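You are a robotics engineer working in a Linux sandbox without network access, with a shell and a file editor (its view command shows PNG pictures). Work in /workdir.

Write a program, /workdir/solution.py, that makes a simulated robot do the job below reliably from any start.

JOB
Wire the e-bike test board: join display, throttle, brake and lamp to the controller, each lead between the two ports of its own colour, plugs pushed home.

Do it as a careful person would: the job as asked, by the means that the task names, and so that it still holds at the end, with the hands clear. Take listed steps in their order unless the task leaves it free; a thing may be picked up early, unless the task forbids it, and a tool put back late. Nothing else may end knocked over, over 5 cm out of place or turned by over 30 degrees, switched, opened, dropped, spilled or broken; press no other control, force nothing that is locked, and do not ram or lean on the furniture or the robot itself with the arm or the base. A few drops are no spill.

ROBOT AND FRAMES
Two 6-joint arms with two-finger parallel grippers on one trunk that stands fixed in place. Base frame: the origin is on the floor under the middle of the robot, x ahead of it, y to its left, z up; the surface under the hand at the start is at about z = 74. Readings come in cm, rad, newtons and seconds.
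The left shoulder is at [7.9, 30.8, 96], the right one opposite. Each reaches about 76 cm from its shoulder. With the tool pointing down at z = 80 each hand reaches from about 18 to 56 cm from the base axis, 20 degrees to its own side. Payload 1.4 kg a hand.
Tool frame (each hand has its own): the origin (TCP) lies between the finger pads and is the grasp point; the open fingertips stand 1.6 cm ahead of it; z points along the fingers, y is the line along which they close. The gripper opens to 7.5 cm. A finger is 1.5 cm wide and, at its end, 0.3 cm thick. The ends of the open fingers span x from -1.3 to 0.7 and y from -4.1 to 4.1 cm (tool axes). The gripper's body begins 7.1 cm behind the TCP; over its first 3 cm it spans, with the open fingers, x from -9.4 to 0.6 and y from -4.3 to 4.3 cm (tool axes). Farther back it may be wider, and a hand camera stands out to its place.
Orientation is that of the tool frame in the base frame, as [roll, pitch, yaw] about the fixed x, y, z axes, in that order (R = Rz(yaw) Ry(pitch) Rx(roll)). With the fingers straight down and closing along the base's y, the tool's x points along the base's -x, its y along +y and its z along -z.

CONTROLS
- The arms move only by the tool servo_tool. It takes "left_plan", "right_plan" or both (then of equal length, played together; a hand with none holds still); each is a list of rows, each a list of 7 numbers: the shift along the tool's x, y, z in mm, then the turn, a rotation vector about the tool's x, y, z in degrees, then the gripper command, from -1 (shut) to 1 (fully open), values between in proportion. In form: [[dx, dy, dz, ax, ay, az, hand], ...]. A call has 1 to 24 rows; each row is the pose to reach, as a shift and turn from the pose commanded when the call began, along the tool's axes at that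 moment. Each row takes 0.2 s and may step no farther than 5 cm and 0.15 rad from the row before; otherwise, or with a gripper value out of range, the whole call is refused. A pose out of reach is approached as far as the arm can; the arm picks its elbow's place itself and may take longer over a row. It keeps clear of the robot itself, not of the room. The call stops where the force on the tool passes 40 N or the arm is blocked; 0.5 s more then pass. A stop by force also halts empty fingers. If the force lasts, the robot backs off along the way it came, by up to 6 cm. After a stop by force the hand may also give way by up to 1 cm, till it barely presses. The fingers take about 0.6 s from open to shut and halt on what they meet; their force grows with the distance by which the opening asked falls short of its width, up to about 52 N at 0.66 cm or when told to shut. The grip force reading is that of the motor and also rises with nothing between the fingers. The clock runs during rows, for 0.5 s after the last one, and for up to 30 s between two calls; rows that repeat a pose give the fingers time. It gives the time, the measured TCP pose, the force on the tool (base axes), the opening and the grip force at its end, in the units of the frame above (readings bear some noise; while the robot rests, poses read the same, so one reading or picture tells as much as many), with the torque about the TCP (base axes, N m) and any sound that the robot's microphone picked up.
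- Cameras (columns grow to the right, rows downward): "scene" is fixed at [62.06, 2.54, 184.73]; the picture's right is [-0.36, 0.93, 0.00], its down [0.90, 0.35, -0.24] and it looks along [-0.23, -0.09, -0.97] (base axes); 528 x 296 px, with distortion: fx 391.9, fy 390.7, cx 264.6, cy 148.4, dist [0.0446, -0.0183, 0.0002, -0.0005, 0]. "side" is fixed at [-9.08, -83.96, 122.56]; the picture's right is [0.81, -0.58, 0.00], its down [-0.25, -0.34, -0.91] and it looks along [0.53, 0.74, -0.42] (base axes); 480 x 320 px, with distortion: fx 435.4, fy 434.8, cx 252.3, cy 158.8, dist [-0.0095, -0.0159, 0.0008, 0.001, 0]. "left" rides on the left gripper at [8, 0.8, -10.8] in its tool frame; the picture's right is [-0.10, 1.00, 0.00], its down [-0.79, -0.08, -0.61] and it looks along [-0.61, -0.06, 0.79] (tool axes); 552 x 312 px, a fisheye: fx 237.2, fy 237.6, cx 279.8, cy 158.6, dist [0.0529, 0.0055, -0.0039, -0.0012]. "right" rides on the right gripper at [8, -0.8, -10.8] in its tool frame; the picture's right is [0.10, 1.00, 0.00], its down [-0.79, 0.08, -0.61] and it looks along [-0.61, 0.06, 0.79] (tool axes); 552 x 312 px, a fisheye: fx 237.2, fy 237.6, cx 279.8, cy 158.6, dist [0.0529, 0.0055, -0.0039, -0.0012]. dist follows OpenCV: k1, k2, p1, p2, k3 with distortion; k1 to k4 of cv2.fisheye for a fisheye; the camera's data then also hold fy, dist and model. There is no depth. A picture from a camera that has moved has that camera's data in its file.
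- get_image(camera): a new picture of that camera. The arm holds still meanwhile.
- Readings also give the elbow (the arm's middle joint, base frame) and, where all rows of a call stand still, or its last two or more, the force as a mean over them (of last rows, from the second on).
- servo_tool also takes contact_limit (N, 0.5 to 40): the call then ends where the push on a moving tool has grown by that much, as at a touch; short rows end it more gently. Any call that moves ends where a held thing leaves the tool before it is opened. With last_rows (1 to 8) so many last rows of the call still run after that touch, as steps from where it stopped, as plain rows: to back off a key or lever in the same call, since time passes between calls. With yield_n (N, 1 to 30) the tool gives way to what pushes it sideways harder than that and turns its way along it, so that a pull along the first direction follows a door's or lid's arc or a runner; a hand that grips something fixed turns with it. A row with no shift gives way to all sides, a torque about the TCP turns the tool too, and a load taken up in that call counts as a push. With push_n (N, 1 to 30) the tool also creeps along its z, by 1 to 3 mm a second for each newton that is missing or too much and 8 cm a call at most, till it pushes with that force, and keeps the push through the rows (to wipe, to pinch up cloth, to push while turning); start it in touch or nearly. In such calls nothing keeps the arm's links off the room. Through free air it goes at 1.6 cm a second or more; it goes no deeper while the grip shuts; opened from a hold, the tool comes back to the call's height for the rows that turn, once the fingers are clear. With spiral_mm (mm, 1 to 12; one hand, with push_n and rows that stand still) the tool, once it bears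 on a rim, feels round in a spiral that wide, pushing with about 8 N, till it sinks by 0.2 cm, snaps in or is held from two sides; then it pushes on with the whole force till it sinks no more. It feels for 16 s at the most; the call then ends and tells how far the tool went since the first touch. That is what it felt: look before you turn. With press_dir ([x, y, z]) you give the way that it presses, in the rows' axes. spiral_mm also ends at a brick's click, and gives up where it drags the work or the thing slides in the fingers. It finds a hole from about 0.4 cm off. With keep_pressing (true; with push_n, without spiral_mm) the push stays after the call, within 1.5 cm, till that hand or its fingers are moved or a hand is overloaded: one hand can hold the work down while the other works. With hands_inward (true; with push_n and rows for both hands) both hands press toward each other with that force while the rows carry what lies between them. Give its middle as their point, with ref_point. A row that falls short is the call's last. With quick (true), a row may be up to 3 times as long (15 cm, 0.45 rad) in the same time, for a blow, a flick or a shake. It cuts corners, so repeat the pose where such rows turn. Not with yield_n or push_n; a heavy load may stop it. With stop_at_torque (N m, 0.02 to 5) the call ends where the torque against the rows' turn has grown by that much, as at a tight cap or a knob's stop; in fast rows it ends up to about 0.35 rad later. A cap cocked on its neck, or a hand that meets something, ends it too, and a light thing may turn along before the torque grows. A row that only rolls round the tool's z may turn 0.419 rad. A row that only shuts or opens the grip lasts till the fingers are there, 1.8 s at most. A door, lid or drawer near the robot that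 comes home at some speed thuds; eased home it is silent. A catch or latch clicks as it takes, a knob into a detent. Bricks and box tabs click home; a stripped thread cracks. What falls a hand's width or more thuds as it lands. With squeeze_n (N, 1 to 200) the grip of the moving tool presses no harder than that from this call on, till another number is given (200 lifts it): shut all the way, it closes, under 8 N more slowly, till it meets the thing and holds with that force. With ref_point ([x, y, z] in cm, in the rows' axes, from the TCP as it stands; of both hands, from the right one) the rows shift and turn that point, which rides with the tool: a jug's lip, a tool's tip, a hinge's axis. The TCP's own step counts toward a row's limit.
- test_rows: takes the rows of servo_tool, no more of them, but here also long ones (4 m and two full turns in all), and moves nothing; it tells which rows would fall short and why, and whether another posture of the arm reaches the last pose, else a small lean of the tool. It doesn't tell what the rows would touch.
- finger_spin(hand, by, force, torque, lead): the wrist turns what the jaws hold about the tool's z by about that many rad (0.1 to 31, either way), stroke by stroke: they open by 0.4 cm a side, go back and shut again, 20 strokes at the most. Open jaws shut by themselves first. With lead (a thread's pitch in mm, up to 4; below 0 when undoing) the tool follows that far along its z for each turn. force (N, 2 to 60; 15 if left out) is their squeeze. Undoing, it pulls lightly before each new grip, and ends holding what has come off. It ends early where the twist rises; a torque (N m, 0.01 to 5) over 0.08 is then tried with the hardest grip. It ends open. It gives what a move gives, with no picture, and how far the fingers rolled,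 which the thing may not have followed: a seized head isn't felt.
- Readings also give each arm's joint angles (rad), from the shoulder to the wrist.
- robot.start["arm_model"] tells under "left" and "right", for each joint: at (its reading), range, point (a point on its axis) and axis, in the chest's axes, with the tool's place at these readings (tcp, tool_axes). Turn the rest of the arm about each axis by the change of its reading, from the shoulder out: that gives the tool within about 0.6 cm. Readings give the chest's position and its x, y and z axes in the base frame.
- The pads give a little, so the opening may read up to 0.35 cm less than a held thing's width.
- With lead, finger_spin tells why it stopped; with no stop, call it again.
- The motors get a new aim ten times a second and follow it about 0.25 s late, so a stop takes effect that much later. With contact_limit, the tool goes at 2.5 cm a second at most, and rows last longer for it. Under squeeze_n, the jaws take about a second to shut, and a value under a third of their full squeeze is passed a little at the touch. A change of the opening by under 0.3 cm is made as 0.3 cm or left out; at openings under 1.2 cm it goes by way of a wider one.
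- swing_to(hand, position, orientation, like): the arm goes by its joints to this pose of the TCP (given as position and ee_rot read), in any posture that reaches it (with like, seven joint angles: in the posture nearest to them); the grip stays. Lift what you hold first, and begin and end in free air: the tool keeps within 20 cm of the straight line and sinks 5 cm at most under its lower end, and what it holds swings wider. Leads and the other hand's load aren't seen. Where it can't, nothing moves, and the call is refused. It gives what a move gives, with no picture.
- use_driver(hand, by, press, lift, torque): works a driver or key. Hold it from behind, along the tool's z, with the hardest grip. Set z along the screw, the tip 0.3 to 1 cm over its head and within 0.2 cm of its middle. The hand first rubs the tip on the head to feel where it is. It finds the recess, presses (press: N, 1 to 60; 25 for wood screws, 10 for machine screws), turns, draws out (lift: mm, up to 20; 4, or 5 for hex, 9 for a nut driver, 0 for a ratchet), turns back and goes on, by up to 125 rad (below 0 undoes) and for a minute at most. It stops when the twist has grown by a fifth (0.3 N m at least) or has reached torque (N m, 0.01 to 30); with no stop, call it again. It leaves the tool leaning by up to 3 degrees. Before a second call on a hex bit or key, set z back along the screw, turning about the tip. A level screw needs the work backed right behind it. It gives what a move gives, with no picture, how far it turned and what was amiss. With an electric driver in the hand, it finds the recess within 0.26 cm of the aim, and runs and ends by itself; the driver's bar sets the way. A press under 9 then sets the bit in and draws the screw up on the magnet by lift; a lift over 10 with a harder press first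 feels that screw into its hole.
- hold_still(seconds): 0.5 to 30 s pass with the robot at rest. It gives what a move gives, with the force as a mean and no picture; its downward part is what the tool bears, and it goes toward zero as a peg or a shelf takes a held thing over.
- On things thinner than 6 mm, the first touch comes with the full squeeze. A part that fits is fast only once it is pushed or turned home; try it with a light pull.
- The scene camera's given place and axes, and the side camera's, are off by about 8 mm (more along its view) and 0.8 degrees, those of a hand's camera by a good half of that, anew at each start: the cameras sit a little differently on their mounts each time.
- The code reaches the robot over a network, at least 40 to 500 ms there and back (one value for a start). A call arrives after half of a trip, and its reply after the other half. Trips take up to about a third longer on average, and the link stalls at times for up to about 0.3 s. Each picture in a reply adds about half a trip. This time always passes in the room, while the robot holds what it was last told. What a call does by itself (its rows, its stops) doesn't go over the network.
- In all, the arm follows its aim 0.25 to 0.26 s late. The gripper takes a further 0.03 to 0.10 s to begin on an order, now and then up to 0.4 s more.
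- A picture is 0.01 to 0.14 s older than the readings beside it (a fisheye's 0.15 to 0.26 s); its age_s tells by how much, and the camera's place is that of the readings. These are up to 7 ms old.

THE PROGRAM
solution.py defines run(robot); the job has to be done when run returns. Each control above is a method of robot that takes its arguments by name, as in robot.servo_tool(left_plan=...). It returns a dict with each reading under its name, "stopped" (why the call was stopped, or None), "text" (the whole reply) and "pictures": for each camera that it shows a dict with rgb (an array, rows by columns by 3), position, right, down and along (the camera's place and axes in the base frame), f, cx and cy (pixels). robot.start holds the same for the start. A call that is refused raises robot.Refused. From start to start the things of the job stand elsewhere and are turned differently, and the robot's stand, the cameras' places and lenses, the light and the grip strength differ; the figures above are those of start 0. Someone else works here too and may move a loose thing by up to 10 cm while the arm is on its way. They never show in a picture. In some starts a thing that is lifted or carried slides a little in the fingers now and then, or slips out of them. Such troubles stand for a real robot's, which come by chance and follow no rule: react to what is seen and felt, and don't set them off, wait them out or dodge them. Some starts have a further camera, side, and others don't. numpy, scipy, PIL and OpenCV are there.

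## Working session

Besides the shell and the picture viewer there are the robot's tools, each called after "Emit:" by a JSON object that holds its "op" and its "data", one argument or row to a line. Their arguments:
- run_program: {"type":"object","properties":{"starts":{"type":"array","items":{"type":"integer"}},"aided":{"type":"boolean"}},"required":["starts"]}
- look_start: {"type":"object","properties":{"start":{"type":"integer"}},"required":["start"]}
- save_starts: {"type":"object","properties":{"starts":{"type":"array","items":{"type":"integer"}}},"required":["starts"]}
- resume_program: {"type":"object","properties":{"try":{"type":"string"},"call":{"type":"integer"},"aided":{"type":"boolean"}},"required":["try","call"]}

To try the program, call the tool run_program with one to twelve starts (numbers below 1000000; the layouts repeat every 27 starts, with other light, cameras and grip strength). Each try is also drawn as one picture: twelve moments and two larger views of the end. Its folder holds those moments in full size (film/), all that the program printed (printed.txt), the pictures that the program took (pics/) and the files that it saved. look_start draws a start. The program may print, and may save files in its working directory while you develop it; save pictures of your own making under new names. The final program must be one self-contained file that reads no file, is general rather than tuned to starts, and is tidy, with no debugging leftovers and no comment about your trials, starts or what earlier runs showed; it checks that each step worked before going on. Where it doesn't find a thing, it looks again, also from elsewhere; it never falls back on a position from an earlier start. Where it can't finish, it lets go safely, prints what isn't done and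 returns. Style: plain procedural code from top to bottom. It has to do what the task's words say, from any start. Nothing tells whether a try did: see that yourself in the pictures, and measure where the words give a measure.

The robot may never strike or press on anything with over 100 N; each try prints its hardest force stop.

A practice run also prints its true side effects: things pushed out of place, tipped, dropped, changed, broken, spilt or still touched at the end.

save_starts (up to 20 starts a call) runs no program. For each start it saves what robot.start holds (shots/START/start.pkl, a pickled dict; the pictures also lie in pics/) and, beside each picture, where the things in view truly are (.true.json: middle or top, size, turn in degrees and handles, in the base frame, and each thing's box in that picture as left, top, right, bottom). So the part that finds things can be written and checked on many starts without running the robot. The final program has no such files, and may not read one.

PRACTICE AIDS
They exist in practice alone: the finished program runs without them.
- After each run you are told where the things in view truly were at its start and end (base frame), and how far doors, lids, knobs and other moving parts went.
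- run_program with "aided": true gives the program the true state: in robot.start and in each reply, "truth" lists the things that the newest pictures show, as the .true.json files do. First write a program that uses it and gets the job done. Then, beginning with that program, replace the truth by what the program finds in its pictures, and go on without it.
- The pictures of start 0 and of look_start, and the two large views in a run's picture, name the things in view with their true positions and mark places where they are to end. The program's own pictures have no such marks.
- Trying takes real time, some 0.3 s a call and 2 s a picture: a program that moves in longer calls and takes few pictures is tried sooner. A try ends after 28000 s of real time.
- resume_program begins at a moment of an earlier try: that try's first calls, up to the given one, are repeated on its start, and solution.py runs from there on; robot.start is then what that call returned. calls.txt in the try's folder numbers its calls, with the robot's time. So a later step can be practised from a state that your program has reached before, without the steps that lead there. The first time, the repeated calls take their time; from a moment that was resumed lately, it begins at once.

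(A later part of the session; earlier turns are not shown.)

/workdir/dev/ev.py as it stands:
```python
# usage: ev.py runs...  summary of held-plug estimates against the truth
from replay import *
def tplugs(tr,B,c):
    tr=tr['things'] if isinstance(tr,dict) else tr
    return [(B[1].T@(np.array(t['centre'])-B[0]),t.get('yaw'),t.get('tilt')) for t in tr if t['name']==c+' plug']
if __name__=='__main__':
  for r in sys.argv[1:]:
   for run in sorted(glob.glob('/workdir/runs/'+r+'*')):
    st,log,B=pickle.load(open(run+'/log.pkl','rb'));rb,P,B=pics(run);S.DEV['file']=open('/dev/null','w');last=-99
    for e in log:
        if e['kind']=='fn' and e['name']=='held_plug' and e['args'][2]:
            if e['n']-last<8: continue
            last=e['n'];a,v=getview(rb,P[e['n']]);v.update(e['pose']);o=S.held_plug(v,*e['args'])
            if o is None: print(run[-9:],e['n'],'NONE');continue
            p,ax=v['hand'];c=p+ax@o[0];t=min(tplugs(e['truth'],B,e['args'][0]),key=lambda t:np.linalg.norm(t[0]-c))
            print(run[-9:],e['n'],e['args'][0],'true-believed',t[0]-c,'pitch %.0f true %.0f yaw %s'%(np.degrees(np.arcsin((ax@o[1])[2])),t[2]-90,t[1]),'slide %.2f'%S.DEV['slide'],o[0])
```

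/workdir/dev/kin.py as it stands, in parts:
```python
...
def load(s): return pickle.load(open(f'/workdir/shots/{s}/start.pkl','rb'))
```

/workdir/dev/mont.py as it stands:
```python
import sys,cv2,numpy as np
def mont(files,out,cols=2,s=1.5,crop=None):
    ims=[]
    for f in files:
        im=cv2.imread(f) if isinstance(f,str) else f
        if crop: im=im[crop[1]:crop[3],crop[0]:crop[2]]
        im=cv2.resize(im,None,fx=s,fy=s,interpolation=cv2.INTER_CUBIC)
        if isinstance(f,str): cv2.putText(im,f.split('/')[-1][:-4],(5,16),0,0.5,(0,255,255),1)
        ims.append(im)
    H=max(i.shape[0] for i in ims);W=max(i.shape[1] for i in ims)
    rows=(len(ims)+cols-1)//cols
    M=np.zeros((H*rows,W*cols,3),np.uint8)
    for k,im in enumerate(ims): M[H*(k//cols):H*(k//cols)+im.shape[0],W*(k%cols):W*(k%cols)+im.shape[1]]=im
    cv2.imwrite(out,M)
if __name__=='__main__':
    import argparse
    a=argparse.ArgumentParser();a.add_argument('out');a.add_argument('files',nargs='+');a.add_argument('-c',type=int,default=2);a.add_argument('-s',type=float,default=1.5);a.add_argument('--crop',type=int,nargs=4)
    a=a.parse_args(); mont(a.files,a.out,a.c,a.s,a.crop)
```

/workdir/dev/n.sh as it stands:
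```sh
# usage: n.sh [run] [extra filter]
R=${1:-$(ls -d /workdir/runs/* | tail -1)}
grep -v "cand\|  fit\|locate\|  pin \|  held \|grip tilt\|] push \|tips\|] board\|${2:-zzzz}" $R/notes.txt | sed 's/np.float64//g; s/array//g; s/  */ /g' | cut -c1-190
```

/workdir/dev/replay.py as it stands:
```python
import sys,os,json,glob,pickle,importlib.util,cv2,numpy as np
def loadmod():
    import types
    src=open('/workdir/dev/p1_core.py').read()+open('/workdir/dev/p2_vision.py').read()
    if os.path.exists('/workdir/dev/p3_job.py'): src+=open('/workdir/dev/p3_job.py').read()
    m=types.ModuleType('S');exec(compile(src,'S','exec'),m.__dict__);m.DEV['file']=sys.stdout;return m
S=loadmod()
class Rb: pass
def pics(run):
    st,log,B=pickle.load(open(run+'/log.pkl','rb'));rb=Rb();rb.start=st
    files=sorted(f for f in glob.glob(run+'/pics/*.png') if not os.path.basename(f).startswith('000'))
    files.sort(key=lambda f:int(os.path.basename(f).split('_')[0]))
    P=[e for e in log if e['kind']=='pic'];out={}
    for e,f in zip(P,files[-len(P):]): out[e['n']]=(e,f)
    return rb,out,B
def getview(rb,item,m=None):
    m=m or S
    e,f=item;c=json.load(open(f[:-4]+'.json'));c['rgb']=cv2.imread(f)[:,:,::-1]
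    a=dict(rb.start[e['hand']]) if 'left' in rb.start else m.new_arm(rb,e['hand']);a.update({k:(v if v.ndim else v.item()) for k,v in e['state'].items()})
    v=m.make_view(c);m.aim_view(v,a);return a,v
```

```bash
cd /workdir; sh dev/n.sh runs/026_start3 "release\|taken\|holder" | head -120; python3 dev/ev.py 026 | tail -40
```

```text
[0 0] [45.3 -5.47 75.2 ]
[18 28] === PORT 4 None
[22 36] take (43, (-20.0)) [ 4.08 18.42 0.75] [(([ 4.03, 18.47, 0.75]), ([0.01, 1. , 0. ]))] TRUE [ 4.01 18.39 0.7 ]0.0/90 [-2.49 18.36 0.7 ]0.0/90
[26 42] closed 1.31 [-0.64 0. 1.35] tip z 0.13 [ 1.3 -1.2 0.5]
[58 80] TEXT ['heard: snap']
[60 83] PUSHED 4 force 21 snapped True inside True
[68 98] in port 4 [28. -0.02 28. -0.02 0. 1. ] TRUE [6.88 3.71 3. ]-91.0/90 [-2.39 18.36 0.7 ]0.0/90
[68 98] === PORT 5 None
[72 108] take (43, (0.0)) [ 4.08 40.98 0.75] [(([ 4.07, 41.1 , 0.75]), ([-0., 1., 0.]))] TRUE [ 3.99 40.89 0.7 ]0.0/90 [-2.51 40.86 0.7 ]0.0/90
[76 114] closed 1.4 [-0.53 -0. 1.29] tip z 0.16 [ 0.7 -0.7 0.2]
[107 150] TEXT ['heard: snap']
[109 153] PUSHED 5 force 24 snapped True inside True
[117 168] in port 5 [32. -0.04 32. -0.03 0. 1. ] TRUE [ 6.84 11.11 3. ]-90.0/90 [-3.4 40.45 0.7 ]-168.0/90
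[117 168] === PORT 7 None
[121 177] take (43, (-4.0)) [-3.49 40.53 0.75] [(([-3.34, 40.71, 0.75]), ([-0.22, 0.98, 0. ]))] TRUE [ 6.84 11.11 3. ]-90.0/90 [-3.4 40.45 0.7 ]-168.0/90
[125 182] closed 1.3 [-0.6 -0. 1.32] tip z 0.14 [-2.2 0.5 0.5]
[160 223] TEXT ['stopped in row 4 (left hand): the arm was blocked; the commanded pose is now the measured one']
[161 224] PUSHED 7 force 27 snapped False inside True
[169 240] in port 7 [32. 0.33 32. 0.33 31. 0.34] TRUE [ 6.84 11.11 3. ]-91.0/90 [ 6.43 34.5 3.1 ]86.0/89
[169 240] === PORT 7 0.33236400797502874
[195 270] TEXT ['heard: snap', 'stopped in row 4 (left hand): the arm was blocked; the commanded pose is now the measured one']
[196 271] PUSHED 7 force 24 snapped True inside True
[204 286] in port 7 [31. -0.07 31. -0.06 0. 1. ] TRUE [ 6.84 11.11 3. ]-91.0/90 [ 6.93 34.51 3. ]87.0/89
[204 286] === PORT 6 None
[209 296] take (43, (-24.0)) [-2.75 18.36 0.75] [(([-2.86, 18.45, 0.75]), ([-0., 1., 0.]))] TRUE [6.88 3.71 3. ]-92.0/90 [-2.79 18.26 0.7 ]1.0/90
[213 301] TEXT ['stopped in row 1 (left hand): the force on the tool passed its limit at 40 N (the readings are from after the stop); the commanded pose is now the measured one']
[213 301] closed 1.32 [-0.58 0. 1.35] tip z 0.17 [-2.3 -0.4 -1. ]
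[214 306] FELL SHORT left [ 0.83 20.79 7.8 ] [ 0.61 25.1 8.09]
[216 310] === PORT 6 None
[222 319] take (43, (0.0)) [ 1.65 19.7 0.75] [(([ 1.53, 19.68, 0.75]), ([0.92, 0.4 , 0. ]))] TRUE [6.88 3.71 3. ]-92.0/90 [ 1.6 19.58 0.7 ]-66.0/90
[226 325] closed 1.3 [-0.67 0. 1.27] tip z 0.06 [-1. -1.1 0.2]
[227 328] FELL SHORT left [ 0.85 21.72 7.98] [ 0.59 25.1 7.98]
[229 332] === PORT 6 None
[234 340] take (43, (0.0)) [ 1.22 20.87 0.75] [(([ 1.08, 20.84, 0.75]), ([0.88, 0.47, 0. ]))] TRUE [6.88 3.71 3. ]-92.0/90 [ 1.09 20.78 0.7 ]-61.0/90
[238 346] closed 1.29 [-0.63 0. 1.24] tip z 0.06 [-1.2 0.9 1.4]
[275 386] TEXT ['stopped in row 4 (left hand): the arm was blocked; the commanded pose is now the measured one']
[276 388] PUSHED 6 force 32 snapped False inside True
[284 402] in port 6 [25. 0.24 25. 0.24 25. 0.24] TRUE [6.88 3.81 3. ]-92.0/90 [ 6.59 22.5 3.1 ]-91.0/89
[284 402] === PORT 6 0.23874751915564296
[304 426] TEXT ['heard: snap']
[306 429] PUSHED 6 force 15 snapped True inside True
[314 444] in port 6 [26. 0. 26. 0. 0. 1.] TRUE [6.88 3.81 3. ]-92.0/90 [ 6.89 22.51 3. ]-90.0/90
[315 447] === PORT 3 None
[319 456] take (43, (4.0)) [ 4.11 -18.45 0.75] [(([ 4.04, -18.49, 0.75]), ([ 0.01, -1. , 0. ]))] TRUE [ 3.99 -18.41 0.7 ]180.0/90 [ -2.51 -18.44 0.7 ]180.0/90
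[323 462] closed 1.4 [-0.68 0. 1.28] tip z 0.05 [-1.3 0.3 0.2]
[351 496] TEXT ['heard: snap']
[353 499] PUSHED 3 force 18 snapped True inside True
[362 514] in port 3 [29. -0. 29. -0. 0. 1.] TRUE [ 6.92 -3.69 3. ]-90.0/90 [ -4.31 -18.05 0.7 ]-7.0/90
[362 514] === PORT 1 None
[366 523] take (43, (16.0)) [ -4.24 -18.12 0.75] [(([ -4.31, -18.2 , 0.75]), ([-0.09, -1. , 0. ]))] TRUE [ 6.92 -3.69 3. ]-90.0/90 [ -4.31 -18.05 0.7 ]-7.0/90
[370 528] closed 1.31 [-0.57 0. 1.18] tip z 0.05 [-2.1 -1.7 0.4]
[396 561] TEXT ['heard: snap']
[398 564] PUSHED 1 force 15 snapped True inside True
[406 578] in port 1 [30. -0. 30. -0. 0. 1.] TRUE [ 6.82 -3.69 3. ]-90.0/90 [ 6.81 -22.49 3. ]90.0/90
[406 578] === PORT 2 None
[410 586] take (43, (-0.0)) [ 4.1 -40.96 0.75] [(([ 4.09, -41.09, 0.75]), ([ 0., -1., 0.]))] TRUE [ 4.01 -40.91 0.7 ]180.0/90 [ -2.49 -40.84 0.7 ]180.0/90
[414 592] closed 1.39 [-0.77 0. 1.36] tip z 0.05 [-0.3 0.8 0.1]
[445 630] TEXT ['heard: snap']
[447 633] PUSHED 2 force 21 snapped True inside True
[455 647] in port 2 [33. 0.03 33. 0.03 0. 1. ] TRUE [ 6.86 -11.09 3. ]-90.0/90 [ -3.31 -37.95 0.7 ]-169.0/90
[455 647] === PORT 0 None
[459 655] take (43, (-0.0)) [ -3.25 -38. 0.75] [(([ -3.17, -38.11, 0.75]), ([ 0.2 , -0.98, 0. ]))] TRUE [ 6.86 -11.09 3. ]-90.0/90 [ -3.31 -37.95 0.7 ]-169.0/90
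[463 661] closed 1.32 [-0.73 -0. 1.3 ] tip z 0.03 [-1.2 0.3 -0.9]
[486 692] TEXT ['heard: snap']
[488 694] PUSHED 0 force 12 snapped True inside False
[496 710] in port 0 [31. -0.06 30. -0.05 0. 1. ] TRUE [ 6.86 -11.09 3. ]-90.0/90 [ 6.87 -34.49 3. ]-91.0/90
[499 716] in port 4 [24. 0.03 24. 0.03 0. 1. ] TRUE [6.88 3.81 3. ]-92.0/90 [ 6.89 22.51 3. ]-89.0/90
[501 718] in port 5 [32. 0.11 32. 0.11 31. 0.12] TRUE [ 6.74 11.11 3. ]-91.0/91 [ 6.83 34.51 3. ]93.0/91
[503 722] in port 7 [31. 0.02 31. 0.02 0. 1. ] TRUE [ 6.74 11.11 3. ]-91.0/91 [ 6.83 34.51 3. ]93.0/91
[505 724] in port 6 [30. 0.02 30. 0.02 0. 1. ] TRUE [6.88 3.81 3. ]-92.0/90 [ 6.89 22.51 3. ]-89.0/90
[508 730] in port 3 [32. -0.02 32. -0.02 0. 1. ] TRUE [ 6.82 -3.69 3. ]-90.0/90 [ 6.81 -22.49 3. ]89.0/90
[510 733] in port 1 [32. 0.01 32. 0.02 0. 1. ] TRUE [ 6.82 -3.69 3. ]-90.0/90 [ 6.81 -22.49 3. ]89.0/90
[513 737] in port 2 [32. 0.02 31. 0.02 0. 1. ] TRUE [ 6.86 -11.09 3. ]-90.0/90 [ 6.87 -34.49 3. ]-91.0/90
[515 740] in port 0 [30. -0.03 30. -0.03 0. 1. ] TRUE [ 6.86 -11.09 3. ]-90.0/90 [ 6.87 -34.49 3. ]-91.0/90
26_start0 28 yellow true-believed [ 0.12 -0.02 -0.02] pitch -3 true -2 yaw -93.0 slide -0.76 [-0.39 -0.06  1.18]
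26_start0 78 green true-believed [-0.03 -0.05 -0.06] pitch 0 true 0 yaw -92.0 slide -0.41 [-0.62 -0.06  1.25]
26_start0 125 green true-believed [-0.12 -0.16 -0.03] pitch 0 true 0 yaw 89.0 slide -0.44 [-0.61 -0.05  1.24]
26_start0 192 yellow true-believed [-0.01 -0.14  0.04] pitch -2 true 0 yaw -92.0 slide -0.69 [-0.47 -0.05  1.2 ]
26_start0 237 red true-believed [-0.03  0.06 -0.12] pitch -0 true 0 yaw -92.0 slide -0.57 [-0.59  0.04  1.17]
26_start0 286 red true-believed [-0.14  0.12 -0.06] pitch -0 true 0 yaw 88.0 slide -0.31 [-0.6   0.05  1.23]
26_start0 334 blue true-believed [ 0.    0.08 -0.07] pitch -0 true 0 yaw -92.0 slide -0.61 [-0.61  0.04  1.19]
26_start0 379 blue true-believed [-0.2   0.08 -0.07] pitch 1 true 1 yaw -90.0 slide -0.56 [-0.61  0.04  1.27]
6_start14 28 yellow true-believed [-0.01 -0.03 -0.04] pitch 1 true 0 yaw -89.0 slide -0.47 [-0.74 -0.07  1.28]
6_start14 70 green true-believed [-0.14 -0.04 -0.05] pitch 1 true 0 yaw -89.0 slide -0.35 [-0.69 -0.08  1.27]
6_start14 119 green true-believed [-0.27 -0.16 -0.04] pitch -1 true -1 yaw 89.0 slide -0.42 [-0.65 -0.08  1.32]
6_start14 168 yellow true-believed [-0.1  -0.15 -0.09] pitch 1 true -1 yaw 90.0 slide -0.56 [-0.57 -0.07  0.95]
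6_start14 233 yellow true-believed [-0.13 -0.07 -0.09] pitch 2 true 1 yaw -90.0 slide -0.43 [-0.72 -0.09  1.08]
6_start14 285 red true-believed [ 0.02  0.02 -0.05] pitch -1 true 0 yaw -90.0 slide -0.63 [-0.44  0.04  1.13]
6_start14 337 red true-believed [-0.11  0.06 -0.  ] pitch 2 true 0 yaw 89.0 slide 0.54 [-1.06  0.07  1.73]
6_start14 383 blue true-believed [-0.09  0.11 -0.05] pitch 0 true 1 yaw -91.0 slide -0.51 [-0.56  0.06  1.15]
6_start14 430 blue true-believed [-0.12  0.1  -0.1 ] pitch 1 true 1 yaw -88.0 slide -0.64 [-0.5   0.03  1.14]
6_start20 28 yellow true-believed [ 0.02  0.02 -0.08] pitch 0 true 0 yaw -90.0 slide -0.51 [-0.57 -0.08  1.18]
6_start20 77 green true-believed [-0.04 -0.01 -0.01] pitch 1 true 0 yaw -90.0 slide -0.42 [-0.66 -0.06  1.3 ]
6_start20 127 green true-believed [-0.26 -0.13  0.01] pitch 1 true 1 yaw 92.0 slide -0.61 [-0.59 -0.08  1.23]
6_start20 178 yellow true-believed [ 0.03 -0.04  0.  ] pitch 2 true 1 yaw -89.0 slide -0.18 [-0.77 -0.09  1.36]
6_start20 222 red true-believed [-0.05  0.03 -0.06] pitch 0 true 1 yaw -89.0 slide -0.41 [-0.76  0.07  1.31]
6_start20 272 red true-believed [-0.07  0.11 -0.15] pitch 0 true 1 yaw 91.0 slide -0.41 [-0.52  0.06  1.14]
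6_start20 323 blue true-believed [-0.14  0.1  -0.15] pitch -1 true 0 yaw -89.0 slide -0.56 [-0.69  0.06  1.19]
6_start20 369 blue true-believed [-0.22  0.14 -0.15] pitch -0 true 1 yaw -88.0 slide -0.69 [-0.48  0.05  1.09]
26_start3 28 yellow true-believed [ 0.18 -0.04 -0.06] pitch -1 true -1 yaw -91.0 slide -0.61 [-0.51 -0.05  1.24]
26_start3 78 green true-believed [-0.02 -0.06 -0.01] pitch 1 true 0 yaw -90.0 slide -0.33 [-0.61 -0.06  1.21]
26_start3 128 green true-believed [-0.12 -0.15  0.08] pitch 1 true 0 yaw 90.0 slide -0.49 [-0.56 -0.07  1.3 ]
26_start3 240 yellow true-believed [-0.03 -0.13  0.02] pitch 2 true 1 yaw -93.0 slide -0.35 [-0.6  -0.06  1.26]
26_start3 325 red true-believed [-0.02 -0.04 -0.08] pitch 0 true 0 yaw -92.0 slide -0.49 [-0.67  0.06  1.24]
26_start3 372 red true-believed [-0.13  0.03 -0.05] pitch 1 true 1 yaw 88.0 slide -0.53 [-0.51  0.06  1.11]
26_start3 416 blue true-believed [-0.05 -0.02 -0.04] pitch -1 true -1 yaw -91.0 slide -0.45 [-0.79  0.05  1.33]
26_start3 465 blue true-believed [-0.1   0.11 -0.03] pitch 0 true 0 yaw -92.0 slide -0.39 [-0.69  0.06  1.33]
```

```bash
cd /workdir; for s in 0 14 20; do echo "== $s"; sh dev/n.sh runs/026_start$s "release\|taken\|holder" | grep "PORT\|PUSHED\|in port\|plan\|drag\|NOT\|FELL\|TEXT" | cut -c1-130; done
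```

```text
== 0
[18 32] === PORT 4 None
[32 63] TEXT ["right hand out of reach, approached as far as the arm can: row 5 (row 5: the arm would meet the robot's body; short
[56 91] TEXT ['heard: snap']
[58 94] PUSHED 4 force 21 snapped True inside True
[66 112] FELL SHORT left [-2.21 5.69 5.68] [ 0. 3.71 10. ]
[67 112] in port 4 [21. 0.11 21. 0.11 21. 0.11] TRUE [6.86 3.69 3. ]-92.0/90 [-2.42 18.36 0.7 ]-2.0/90
[67 112] === PORT 5 None
[68 114] FELL SHORT left [-1.92 5.53 5.33] [-1.95 5.56 10.59]
[105 174] TEXT ['heard: snap']
[107 177] PUSHED 5 force 21 snapped True inside True
[115 193] in port 5 [29. -0.01 29. -0.01 0. 1. ] TRUE [ 6.87 11.1 3. ]-92.0/90 [-3.37 40.25 0.7 ]-169.0/90
[115 193] === PORT 7 None
[148 249] TEXT ['heard: snap']
[150 253] PUSHED 7 force 15 snapped True inside True
[158 270] in port 7 [29. -0.1 29. -0.09 0. 1. ] TRUE [ 6.87 11.1 3. ]-92.0/90 [ 6.88 34.5 3. ]87.0/90
[158 270] === PORT 6 None
[167 291] FELL SHORT left [ 1.1 20.42 8.08] [ 0.78 25.1 8.05]
[169 296] === PORT 6 None
[179 316] FELL SHORT left [ 0.72 22.94 8.2 ] [ 0.53 25.1 8. ]
[181 321] === PORT 6 None
[216 376] TEXT ['heard: snap']
[218 379] PUSHED 6 force 15 snapped True inside True
[226 400] in port 6 [31. 0.03 31. 0.03 0. 1. ] TRUE [6.86 3.79 3. ]-93.0/90 [ 6.88 22.5 3. ]-91.0/91
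[227 403] === PORT 3 None
[266 464] TEXT ['heard: snap']
[268 467] PUSHED 3 force 24 snapped True inside True
[276 483] in port 3 [31. -0. 31. -0. 0. 1.] TRUE [ 6.85 -3.71 3. ]-91.0/90 [ -4.3 -18. 0.7]-8.0/90
[276 483] === PORT 1 None
[314 544] TEXT ['heard: snap']
[316 547] PUSHED 1 force 18 snapped True inside True
[324 563] in port 1 [30. -0.04 30. -0.03 0. 1. ] TRUE [ 6.85 -3.71 3. ]-91.0/90 [ 6.82 -22.52 3. ]89.0/90
[324 563] === PORT 2 None
[359 619] TEXT ['heard: snap']
[361 623] PUSHED 2 force 18 snapped True inside True
[369 638] in port 2 [32. 0.03 32. 0.03 0. 1. ] TRUE [ 6.83 -11.11 3. ]-92.0/91 [ -3.28 -38.28 0.7 ]-172.0/90
[369 638] === PORT 0 None
[405 697] TEXT ['heard: snap']
[407 700] PUSHED 0 force 18 snapped True inside True
[415 718] in port 0 [31. -0.02 31. -0.01 0. 1. ] TRUE [ 6.83 -11.11 3. ]-92.0/89 [ 6.83 -34.52 3. ]-92.0/89
[418 724] in port 4 [21. 0.07 21. 0.07 8. 0.11] TRUE [6.86 3.79 3. ]-94.0/90 [ 6.78 22.5 3. ]-91.0/91
[419 726] FELL SHORT left [-1.76 5.1 7.92] [-0.93 4.47 10.58]
[421 728] in port 5 [29. 0.09 29. 0.09 0. 1. ] TRUE [ 6.77 11.09 3. ]-92.0/91 [ 6.78 34.5 3. ]91.0/91
[424 734] in port 7 [30. 0. 30. 0. 0. 1.] TRUE [ 6.77 11.09 3. ]-92.0/91 [ 6.78 34.5 3. ]91.0/91
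[426 737] in port 6 [33. 0.07 33. 0.07 0. 1. ] TRUE [6.86 3.79 3. ]-94.0/90 [ 6.78 22.5 3. ]-91.0/91
[429 744] in port 3 [32. -0. 32. -0. 0. 1.] TRUE [ 6.85 -3.71 3. ]-91.0/90 [ 6.82 -22.52 3. ]88.0/90
[431 747] in port 1 [32. -0.02 32. -0.02 0. 1. ] TRUE [ 6.85 -3.71 3. ]-91.0/90 [ 6.82 -22.52 3. ]88.0/90
[434 752] in port 2 [29. -0.02 29. -0.02 0. 1. ] TRUE [ 6.83 -11.11 3. ]-92.0/89 [ 6.83 -34.52 3. ]-92.0/89
[436 755] in port 0 [29. -0.04 29. -0.04 0. 1. ] TRUE [ 6.83 -11.11 3. ]-92.0/89 [ 6.83 -34.52 3. ]-92.0/89
== 14
[18 27] === PORT 4 None
[50 74] TEXT ['heard: snap']
[52 77] PUSHED 4 force 12 snapped True inside False
[60 91] in port 4 [26. -0.04 26. -0.03 0. 1. ] TRUE [6.84 3.74 3. ]-90.0/90 [-4.38 18.12 0.7 ]-175.0/90
[60 91] === PORT 5 None
[98 143] TEXT ['heard: snap']
[100 146] PUSHED 5 force 21 snapped True inside True
[108 160] in port 5 [29. -0.06 29. -0.06 0. 1. ] TRUE [ 6.83 11.14 3. ]-90.0/89 [-3.72 40.32 0.7 ]-167.0/90
[108 160] === PORT 7 None
[148 214] TEXT ['heard: snap']
[150 217] PUSHED 7 force 24 snapped True inside True
[158 232] in port 7 [29. -0.07 29. -0.06 0. 1. ] TRUE [ 6.83 11.14 3. ]-91.0/90 [ 6.79 34.54 3.1 ]89.0/89
[158 232] === PORT 6 None
[199 285] TEXT ['stopped in row 4 (left hand): the arm was blocked; the commanded pose is now the measured one']
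[200 286] PUSHED 6 force 27 snapped False inside True
[212 304] === PORT 6 None
[215 307] drag [ 5.12 19.71 0.75] (43, 0) [-5. 1.85 0. ]
[220 320] === PORT 6 None
[264 377] TEXT ['heard: snap']
[266 380] PUSHED 6 force 27 snapped True inside True
[274 394] in port 6 [28. 0.07 28. 0.07 14. 0. ] TRUE [6.84 3.74 3. ]-91.0/90 [ 6.81 22.54 3. ]-91.0/90
[275 397] === PORT 3 None
[313 448] TEXT ['heard: snap']
[315 451] PUSHED 3 force 18 snapped True inside True
[323 465] in port 3 [28. 0.03 28. 0.03 0. 1. ] TRUE [ 6.86 -3.66 3. ]-90.0/91 [ -4.42 -18.08 0.7 ]-5.0/90
[323 465] === PORT 1 None
[325 468] plan (-12, 0) [ -4.5 -18.16 0.75] -60 cost -2.8 1
[363 524] TEXT ['heard: snap']
[365 527] PUSHED 1 force 18 snapped True inside True
[373 542] in port 1 [24. -0.1 24. -0.1 0. 1. ] TRUE [ 6.76 -3.76 3. ]-89.0/90 [ 6.79 -22.56 3.1 ]91.0/88
[373 542] === PORT 2 None
[410 590] TEXT ['heard: snap']
[412 593] PUSHED 2 force 21 snapped True inside True
[420 608] in port 2 [29. 0.05 29. 0.05 0. 1. ] TRUE [ 6.77 -11.06 3. ]-91.0/91 [ -3.18 -38.58 0.7 ]-172.0/90
[420 608] === PORT 0 None
[455 656] TEXT ['heard: snap']
[457 659] PUSHED 0 force 18 snapped True inside True
[465 674] in port 0 [31. -0.04 31. -0.04 0. 1. ] TRUE [ 6.77 -11.06 3. ]-90.0/90 [ 6.81 -34.56 3. ]-89.0/90
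[468 680] in port 4 [31. 0.05 31. 0.05 0. 1. ] TRUE [6.84 3.74 3. ]-91.0/91 [ 6.81 22.44 3. ]-89.0/90
[470 682] in port 5 [29. 0.04 31. 0.08 0. 1. ] TRUE [ 6.73 11.14 3. ]-91.0/90 [ 6.79 34.44 3. ]91.0/91
[472 685] in port 7 [29. -0.03 29. -0.02 0. 1. ] TRUE [ 6.73 11.14 3. ]-91.0/90 [ 6.79 34.44 3. ]91.0/91
[474 688] in port 6 [30. 0.03 31. 0.03 0. 1. ] TRUE [6.84 3.74 3. ]-91.0/91 [ 6.81 22.44 3. ]-89.0/90
[477 694] in port 3 [23. 0.03 23. 0.03 0. 1. ] TRUE [ 6.76 -3.76 3. ]-89.0/90 [ 6.79 -22.46 3. ]89.0/90
[479 697] in port 1 [25. -0.01 25. -0.01 0. 1. ] TRUE [ 6.76 -3.76 3. ]-89.0/90 [ 6.79 -22.46 3. ]89.0/90
[481 699] in port 2 [27. -0.06 27. -0.06 0. 1. ] TRUE [ 6.77 -11.06 3. ]-90.0/90 [ 6.81 -34.56 3. ]-89.0/90
[483 702] in port 0 [31. -0.02 31. -0.02 0. 1. ] TRUE [ 6.77 -11.06 3. ]-90.0/90 [ 6.81 -34.56 3. ]-89.0/90
== 20
[18 26] === PORT 4 None
[57 74] TEXT ['heard: snap']
[59 77] PUSHED 4 force 24 snapped True inside True
[67 91] in port 4 [22. 0. 22. 0. 0. 1.] TRUE [6.83 3.7 3. ]-90.0/91 [-2.26 18.33 0.7 ]5.0/90
[67 91] === PORT 5 None
[106 140] TEXT ['heard: snap']
[108 143] PUSHED 5 force 24 snapped True inside True
[116 157] in port 5 [30. -0.1 30. -0.1 0. 1. ] TRUE [ 6.83 11.1 3. ]-89.0/90 [-3.45 40.25 0.7 ]-164.0/90
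[116 157] === PORT 7 None
[158 209] TEXT ['heard: snap']
[160 212] PUSHED 7 force 27 snapped True inside True
[168 227] in port 7 [28. -0.07 29. -0.07 0. 1. ] TRUE [ 6.83 11.1 3. ]-89.0/90 [ 6.87 34.5 3. ]89.0/89
[168 227] === PORT 6 None
[201 271] TEXT ['heard: snap']
[203 273] PUSHED 6 force 15 snapped True inside True
[211 288] in port 6 [23. 0.04 23. 0.04 0. 1. ] TRUE [6.83 3.8 3. ]-91.0/90 [ 6.9 22.5 3. ]-90.0/90
[212 290] === PORT 3 None
[226 317] TEXT ["left hand out of reach, approached as far as the arm can: row 5 (row 5: the arm would meet the robot's body; shor
[251 339] TEXT ['heard: snap']
[253 341] PUSHED 3 force 24 snapped True inside True
[262 356] in port 3 [31. -0.07 31. -0.07 0. 1. ] TRUE [ 6.82 -3.7 3. ]-89.0/90 [ -4.39 -18.14 0.7 ]-5.0/90
[262 356] === PORT 1 None
[303 405] TEXT ['heard: snap']
[305 408] PUSHED 1 force 27 snapped True inside True
[313 422] in port 1 [32. -0.06 32. -0.06 0. 1. ] TRUE [ 6.82 -3.7 3. ]-89.0/90 [ 6.85 -22.5 3. ]91.0/90
[313 422] === PORT 2 None
[327 448] TEXT ["left hand out of reach, approached as far as the arm can: row 4 (row 4: the arm would meet the robot's body; shor
[348 466] TEXT ['heard: snap']
[350 469] PUSHED 2 force 18 snapped True inside True
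[359 484] in port 2 [33. -0.05 33. -0.04 0. 1. ] TRUE [ 6.82 -11.1 3. ]-89.0/90 [ -3.37 -37.66 0.7 ]-166.0/90
[359 484] === PORT 0 None
[398 532] TEXT ['heard: snap']
[400 535] PUSHED 0 force 24 snapped True inside True
[408 550] in port 0 [29. -0.05 28. -0.05 0. 1. ] TRUE [ 6.82 -11.1 3. ]-89.0/90 [ 6.88 -34.5 3. ]-89.0/90
[411 556] in port 4 [22. -0.03 22. -0.03 0. 1. ] TRUE [6.83 3.8 3. ]-91.0/90 [ 6.8 22.5 3. ]-88.0/91
[413 558] in port 5 [29. -0.03 29. -0.03 0. 1. ] TRUE [ 6.84 11.2 3. ]-90.0/90 [ 6.87 34.5 3. ]93.0/90
[415 561] in port 7 [30. -0. 30. 0. 0. 1.] TRUE [ 6.84 11.2 3. ]-90.0/90 [ 6.87 34.5 3. ]93.0/90
[417 563] in port 6 [28. 0. 28. 0. 0. 1.] TRUE [6.83 3.8 3. ]-91.0/90 [ 6.8 22.5 3. ]-88.0/91
[420 570] in port 3 [32. -0.01 32. -0.01 0. 1. ] TRUE [ 6.82 -3.7 3. ]-89.0/90 [ 6.85 -22.4 3. ]90.0/91
[422 572] in port 1 [32. -0. 32. -0. 0. 1.] TRUE [ 6.82 -3.7 3. ]-89.0/90 [ 6.85 -22.4 3. ]90.0/91
[424 575] in port 2 [32. -0.02 32. -0.01 0. 1. ] TRUE [ 6.82 -11.1 3. ]-89.0/90 [ 6.88 -34.5 3. ]-89.0/90
[426 578] in port 0 [34. -0.06 34. -0.06 0. 1. ] TRUE [ 6.82 -11.1 3. ]-89.0/90 [ 6.88 -34.5 3. ]-89.0/90
```

```bash
cd /workdir; cat dev/f.sh; sh dev/f.sh 026_start0 60 70; echo; sh dev/f.sh 026_start0 158 192; echo; sed -n 60,70p runs/026_start0/calls.txt | cut -c1-200; ls runs/026_start0 | head -30
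```

```text
# usage: f.sh run a b [exclude]
awk -v a=$2 -v b=$3 '{n=substr($1,2)+0} n>=a&&n<=b' /workdir/runs/$1*/notes.txt | grep -v "${4:-cand\|locate\|grip tilt}" | sed 's/np.float64//g; s/array//g; s/  */ /g' | cut -c1-175
[60 96] release [ 7.7 -0.3 18.7]
[66 112] FELL SHORT left [-2.21 5.69 5.68] [ 0. 3.71 10. ]
[67 112] taken 4 6 True
[67 112] in port 4 [21. 0.11 21. 0.11 21. 0.11] TRUE [6.86 3.69 3. ]-92.0/90 [-2.42 18.36 0.7 ]-2.0/90
[67 112] === PORT 5 None
[68 114] FELL SHORT left [-1.92 5.53 5.33] [-1.95 5.56 10.59]
[70 118] fit [-2.36 41.05 0.64] 89.9 pitch -0.0 52 7.3
[70 118] fit [ 4.22 41.04 0.63] 88.5 pitch -0.0 45 7.0
[70 118] fit [ 4.03 -18.22 0.78] -87.8 pitch -0.0 24 5.6
[70 118] fit [ -2.51 -18.25 0.77] -88.7 pitch -0.0 22 4.9
[70 118] fit [-2.26 18.31 0.59] 89.9 pitch -0.0 62 8.0
[70 118] fit [4.02 2.31 0.77] 179.1 pitch -0.1 15 2.6
[70 118] fit [8.41 2.07 0.74] -60.6 pitch -0.1 12 2.2
[70 118] fit [4.01 2.31 0.75] 179.2 pitch -0.1 15 2.6
[70 118] fit [-2.36 41.05 0.64] 89.9 pitch -0.0 52 7.3
[70 118] fit [ 4.22 41.04 0.63] 88.5 pitch -0.0 45 7.0
[70 118] fit [ 3.73 -40.15 0.75] -80.0 pitch 0.0 0 0.0

[158 270] taken 7 6 True
[158 270] in port 7 [29. -0.1 29. -0.09 0. 1. ] TRUE [ 6.87 11.1 3. ]-92.0/90 [ 6.88 34.5 3. ]87.0/90
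[158 270] === PORT 6 None
[160 273] fit [-2.84 18.33 0.75] 89.9 pitch 0.0 68 8.3
[160 273] fit [4.7 3.23 0.74] 173.5 pitch -0.0 15 2.3
[160 273] fit [2.75 3.56 0.75] 166.8 pitch -0.0 17 2.6
[160 273] fit [ 4.1 -18.45 0.75] -87.3 pitch -0.0 31 6.3
[160 273] fit [ -2.44 -18.35 0.76] -89.7 pitch -0.0 30 5.7
[160 273] fit [-2.84 18.33 0.75] 89.9 pitch 0.0 68 8.3
[160 273] fit [4.7 3.23 0.74] 173.5 pitch -0.0 15 2.3
[160 273] fit [2.75 3.56 0.75] 166.8 pitch -0.0 17 2.6
[160 273] fit [ 4.14 -40.58 0.79] -93.1 pitch 0.0 16 4.4
[160 273] fit [ -2.6 -40.73 0.75] -90.0 pitch 0.0 0 0.0
[162 279] fit [-3.08 18.22 0.94] 90.5 pitch -0.7 89 6.7
[162 279] fit [-3.08 18.22 0.94] 90.5 pitch -0.7 89 6.7
[162 279] fit [5.25 4.53 0.72] 166.9 pitch -9.9 30 2.3
[162 279] fit [5.23 4.54 0.75] 166.9 pitch -10.7 33 2.5
[162 279] fit [4.16 4.97 0.74] 137.5 pitch -0.0 18 1.3
[162 279] take (43, (-28.0)) [-2.84 18.33 0.75] [(([-2.94, 18.47, 0.75]), ([-0.01, 1. , 0. ]))] TRUE [6.86 3.79 3. ]-93.0/90 [-2.91 18.25 0.7 ]1.0/90
[164 282] fit [-3.15 18.21 0.88] 90.3 pitch -1.0 95 6.3
[164 282] fit [-3.15 18.21 0.88] 90.3 pitch -1.0 95 6.3
[166 286] closed 1.3 [-0.47 -0. 1.21] tip z 0.14 [ 0.7 -0.2 0.7]
[167 291] FELL SHORT left [ 1.1 20.42 8.08] [ 0.78 25.1 8.05]
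[169 296] === PORT 6 None
[172 301] fit [ 1.63 19.87 0.68] 34.8 pitch -0.1 46 6.2
[172 301] fit [4.55 3.5 0.74] 159.9 pitch -0.1 14 2.2
[172 301] fit [ 4.1 -18.41 0.76] -88.6 pitch -0.0 30 6.1
[172 301] fit [ -2.44 -18.32 0.76] -90.1 pitch -0.0 30 5.7
[172 301] fit [ 1.63 19.87 0.68] 34.8 pitch -0.1 46 6.2
[172 301] fit [4.55 3.5 0.74] 159.9 pitch -0.1 14 2.2
[172 301] fit [ 6.05 12.41 0.75] 122.9 pitch 0.0 22 3.3
[172 301] fit [ 5.3 35.72 0.75] -160.0 pitch 0.0 0 0.0
[172 301] fit [ 4.09 -40.6 0.79] -89.6 pitch 0.0 14 3.9
[172 301] fit [ -2.43 -40.75 0.77] -87.4 pitch 0.0 16 4.3
[174 305] fit [ 1.24 19.73 0.86] 35.4 pitch -4.0 74 5.5
[174 305] fit [ 1.24 19.73 0.86] 35.3 pitch -3.7 74 5.5
[174 305] fit [6.02 2.54 0.74] 165.2 pitch -3.2 19 1.8
[174 305] fit [5.58 3.39 0.95] 127.7 pitch -20.3 26 2.4
[174 305] fit [5.57 3.49 0.8 ] 133.0 pitch -8.7 36 3.2
[174 305] fit [5.14 3.75 1.01] 132.6 pitch -12.3 38 3.4
[174 305] take (43, (0.0)) [ 1.57 19.86 0.75] [(([ 1.38, 19.82, 0.75]), ([0.82, 0.58, 0. ]))] TRUE [6.86 3.79 3. ]-93.0/90 [ 1.45 19.76 0.7 ]-55.0/90
[176 308] fit [ 1.21 19.68 0.87] 36.3 pitch -0.6 88 5.8
[176 308] fit [ 1.21 19.68 0.87] 36.3 pitch -0.6 88 5.8
[178 313] closed 1.3 [-0.7 -0. 1.33] tip z 0.08 [-0.7 0.6 0. ]
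[179 316] FELL SHORT left [ 0.72 22.94 8.2 ] [ 0.53 25.1 8. ]
[181 321] === PORT 6 None
[184 326] fit [ 1.6 21.6 0.7] 31.8 pitch -0.1 47 6.4
[184 326] fit [4.94 3.32 0.74] 167.8 pitch -0.0 12 1.9
[184 326] fit [4.7 3.67 0.75] 151.4 pitch -0.1 17 2.6
[184 326] fit [ 4.13 -18.41 0.76] -89.4 pitch -0.0 30 6.1
[184 326] fit [ -2.45 -18.39 0.77] -89.1 pitch -0.0 29 5.5
[184 326] fit [ 1.6 21.6 0.7] 31.8 pitch -0.1 47 6.4
[184 326] fit [4.94 3.32 0.74] 167.8 pitch -0.0 12 1.9
[184 326] fit [4.7 3.67 0.75] 151.4 pitch -0.1 17 2.6
[184 326] fit [ 6.06 35.98 0.77] -161.2 pitch 0.0 14 2.4
[184 326] fit [ 5.25 35.77 0.75] -160.0 pitch 0.0 0 0.0
[184 326] fit [ -2.35 -40.77 0.77] -91.5 pitch 0.1 18 4.9
[184 326] fit [ 4.1 -40.69 0.78] -88.2 pitch 0.0 17 4.7
[186 331] fit [ 1.18 21.47 0.96] 31.8 pitch -0.6 93 6.8
[186 331] fit [ 1.18 21.47 0.96] 31.8 pitch -0.6 93 6.8
[186 331] fit [6.89 2.71 0.81] 117.1 pitch 0.0 9 0.9
[186 331] fit [7.17 2.24 0.92] 107.7 pitch -0.1 7 0.7
[186 331] fit [6.17 2.71 0.74] 125.0 pitch -0.0 33 3.2
[186 331] fit [5.53 2.66 0.72] 143.0 pitch -7.1 28 2.7
[186 331] fit [5.52 2.67 0.72] 143.1 pitch -6.8 26 2.5
[186 331] fit [5.54 2.66 0.71] 143.1 pitch -6.9 26 2.5
[186 331] take (43, (0.0)) [ 1.56 21.59 0.75] [(([ 1.45, 21.63, 0.75]), ([0.85, 0.53, 0. ]))] TRUE [6.86 3.79 3. ]-93.0/90 [ 1.4 21.56 0.7 ]-59.0/90
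[188 334] fit [ 1.08 21.37 0.92] 31.9 pitch -0.7 92 6.1
[188 334] fit [ 1.08 21.37 0.92] 31.9 pitch -0.7 92 6.1
[190 338] closed 1.35 [-0.7 -0. 1.32] tip z 0.07 [ 0.3 -0.2 1. ]
[192 342] held [-0.47 -0.05 1.2 ] 45.7 42 plug [ 1.96 24.01 7.46] [ 1. -0.01 -0.04] slide -0.69 TRUE [6.86 3.79 3. ]-93.0/90 [ 1.95 23.88 7.5 ]-92.0/90

60 97.7 s hold_still
61 99.3 s servo_tool
62 101.8 s servo_tool
63 105.5 s servo_tool
64 106.6 s swing_to
65 108.8 s servo_tool
66 111.8 s servo_tool
67 112.2 s get_image
68 114.5 s servo_tool
69 117.7 s servo_tool
70 118.0 s get_image
calls.txt
ckpt_115.pkl
ckpt_158.pkl
ckpt_169.pkl
ckpt_18.pkl
ckpt_181.pkl
ckpt_227.pkl
ckpt_276.pkl
ckpt_324.pkl
ckpt_369.pkl
ckpt_67.pkl
film
film.png
log.pkl
notes.txt
pics
printed.txt
solution.py
```

```bash
cd /workdir; cat > dev/lg.py <<'EOF'
import pickle, sys, numpy as np
np.set_printoptions(precision=2, suppress=True, linewidth=220)
run, a, b = sys.argv[1], int(sys.argv[2]), int(sys.argv[3])
arms, log, B = pickle.load(open('/workdir/runs/%s/log.pkl' % run, 'rb'))
J = [0,1,3,4,5,6]
for e in log:
    if e['kind'] in ('move', 'swing') and a <= e['n'] <= b:
        r, h = e['r'], e['hand']
        j = np.array(r[h + '_joint angles'])[J]
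        print(e['n'], e['kind'], h, 'pos', np.array(r[h + '_position']), 'F', np.array(r[h + '_force']), 'aim-j(deg)', np.degrees(e['aim'] - j).round(1), 'j', j, 'gap', r[h + '_finger_gap'])
EOF
python3 dev/lg.py 026_start0 57 72; echo; python3 dev/lg.py 026_start0 163 170; python3 dev/lg.py 026_start3 210 216
```

```text
57 move left pos [49.13 -6.53 79.56] F [-30.1   9.6   1.7] aim-j(deg) [ -5.9   0.   -5.7 -17.2  10.   -0.4] j [0.82 0.94 1.34 0.25 2.12 0.61] gap 1.27
58 move left pos [48.45 -7.02 79.4 ] F [-2.7  3.2  2.2] aim-j(deg) [-0.1  0.1 -0.2 -0.3  0.5  0.2] j [0.83 0.94 1.34 0.26 2.11 0.61] gap 1.27
59 move left pos [48.45 -7.02 79.41] F [-0.3  0.7  0.9] aim-j(deg) [-0.1  0.3 -0.2 -0.3  0.5  0.2] j [0.83 0.94 1.34 0.26 2.11 0.61] gap 2.78
61 move right pos [ 31.1  -28.34  76.9 ] F [-1.7  0.2  3.9] aim-j(deg) [-0.2  0.1  0.  -0.3 -0.4  0. ] j [ 0.    0.26  2.47  0.27  1.26 -1.01] gap 0.0
62 move right pos [ 31.24 -28.32  86.17] F [ 1.6 -0.4  0.7] aim-j(deg) [-0.1  0.4 -0.2  0.3  0.  -0.1] j [ 0.01 -0.01  2.31  0.7   1.26 -1.01] gap 0.0
63 move right pos [ 31.39 -43.7   95.57] F [ 0.9 -0.1  0.6] aim-j(deg) [ 0.3  0.4 -0.4  0.2  0.6  0.4] j [-0.5   0.04  1.86  1.05  1.45 -0.41] gap 0.0
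64 swing right pos [ 31.38 -43.7   95.57] F [ 0.  -0.2  0.2] aim-j(deg) [0. 0. 0. 0. 0. 0.] j [-0.5   0.04  1.86  1.05  1.45 -0.41] gap 0.0
65 move left pos [45.92 -6.98 85.6 ] F [ 0.7 -1.5 -0.1] aim-j(deg) [ 0.1 -0.8  0.4 -0.3  0.  -0.2] j [0.87 0.78 1.37 0.41 2.13 0.65] gap 2.78
66 move left pos [40.74 -4.73 81.06] F [-2.   3.   0.6] aim-j(deg) [-0.   1.1 -0.3  0.6  0.1  0. ] j [0.77 1.36 0.3  1.49 1.69 0.71] gap 4.99
68 move left pos [40.76 -4.79 80.86] F [-2.9  2.9  2.5] aim-j(deg) [-0.   1.1  0.3  0.5  0.1  0.1] j [0.77 1.37 0.29 1.49 1.69 0.71] gap 4.99
69 move left pos [34.44 15.59 91.97] F [-1.9  0.2  0.3] aim-j(deg) [-0.2  0.5  0.1 -0.3 -0.  -0.5] j [0.49 0.09 1.97 0.8  1.71 0.41] gap 4.99
71 move left pos [46.94 29.46 82.91] F [-2.8  1.6 -1.4] aim-j(deg) [ 0.1 -0.4 -0.7 -0.   0.1  0.1] j [0.21 0.74 1.48 1.08 2.31 1.75] gap 2.99

163 move left pos [39.4   6.87 79.18] F [-0.6  1.2  0.2] aim-j(deg) [-0.1 -0.  -0.1 -0.2  0.3 -0.1] j [0.8  0.86 1.44 1.1  2.29 1.93] gap 4.19
165 move left pos [39.27  7.09 77.07] F [-2.4  1.3  2.6] aim-j(deg) [ 0.   0.3 -0.4 -0.6 -0.1 -0.1] j [0.8  0.9  1.46 1.05 2.3  1.93] gap 4.19
166 move left pos [39.5   6.88 77.16] F [ 0.7 -0.2  0.7] aim-j(deg) [-0.1  0.3 -0.2 -0.2 -0.2 -0.1] j [0.8  0.9  1.46 1.04 2.3  1.93] gap 1.3
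167 move left pos [44.43  9.75 83.58] F [  5.4 -12.9  -9.5] aim-j(deg) [-2.6 -2.1  0.6  5.4  6.8 -3.4] j [ 0.52  0.35  2.21 -0.2   1.77  0.37] gap 1.3
168 move left pos [43.62  9.67 77.04] F [ 0.2 -0.8 -0.6] aim-j(deg) [-0.3 -0.1  0.   0.4 -0.8 -0.6] j [ 0.55  0.55  2.3  -0.48  1.8   0.39] gap 1.3
169 move left pos [43.56  9.56 77.04] F [-0.6 -1.2  1. ] aim-j(deg) [-0.2 -0.1  0.   0.4 -0.3 -0.5] j [ 0.54  0.55  2.3  -0.48  1.79  0.39] gap 2.6
170 move left pos [43.63  9.54 85.73] F [-0.3 -0.1  1. ] aim-j(deg) [-0.1 -0.1 -0.   0.2  0.1  0.1] j [ 0.54  0.27  2.22 -0.14  1.79  0.39] gap 2.6
210 move left pos [42.36 12.39 78.84] F [ 2.  -0.8 -0.1] aim-j(deg) [-0.   0.1 -0.1  0.1  0.2  0.2] j [0.64 0.83 1.49 1.04 2.26 1.89] gap 3.98
212 move left pos [42.24 12.58 76.68] F [-0.2 -0.1  1.7] aim-j(deg) [-0.   0.3 -0.3 -0.3 -0.   0.1] j [0.64 0.87 1.51 0.99 2.27 1.89] gap 3.99
213 move left pos [42.95 12.1  77.15] F [-2.3 -0.4 -1. ] aim-j(deg) [-0.1  0.7  0.2  0.4 -0.6 -0.6] j [0.64 0.87 1.5  0.97 2.28 1.9 ] gap 1.32
214 move left pos [46.82 15.23 82.98] F [  6.4 -11.9  -7.2] aim-j(deg) [-2.6 -2.1  0.8  3.3  6.4 -3.2] j [ 0.34  0.38  2.17 -0.14  1.63  0.3 ] gap 1.28
215 move left pos [45.52 14.54 77.  ] F [-3.1 -2.   4.7] aim-j(deg) [-0.7  0.9 -0.4 -0.8  0.8 -0.8] j [ 0.36  0.54  2.26 -0.39  1.62  0.32] gap 1.27
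216 move left pos [45.67 14.79 77.05] F [-1.9 -0.6  2.7] aim-j(deg) [-0.3  0.9 -0.4 -0.7  0.8 -0.4] j [ 0.35  0.54  2.26 -0.39  1.62  0.31] gap 2.57
```

```bash
cd /workdir/dev; cat show.py | head -30; python3 show.py 026_start0 160 172 184 192 -c 2 -s 1.7
```

```text
# usage: show.py run n1 n2 ... [-c cols] [-s scale] [-crop l t r b]
import sys,subprocess
from replay import *
a=sys.argv[1:]; run=glob.glob('/workdir/runs/'+a[0]+'*')[0]; rb,P,B=pics(run)
ns=[]; i=1
while i<len(a) and not a[i].startswith('-'): ns.append(int(a[i])); i+=1
ks=np.array(sorted(P))
fs=[P[ks[np.abs(ks-n).argmin()]][1] for n in ns]
print([(int(ks[np.abs(ks-n).argmin()]),os.path.basename(f)) for n,f in zip(ns,fs)])
subprocess.run(['python3','/workdir/dev/mont.py','/workdir/v/a.png']+fs+a[i:])
[(160, '193_left.png'), (172, '207_left.png'), (184, '220_left.png'), (192, '229_left.png')]
```

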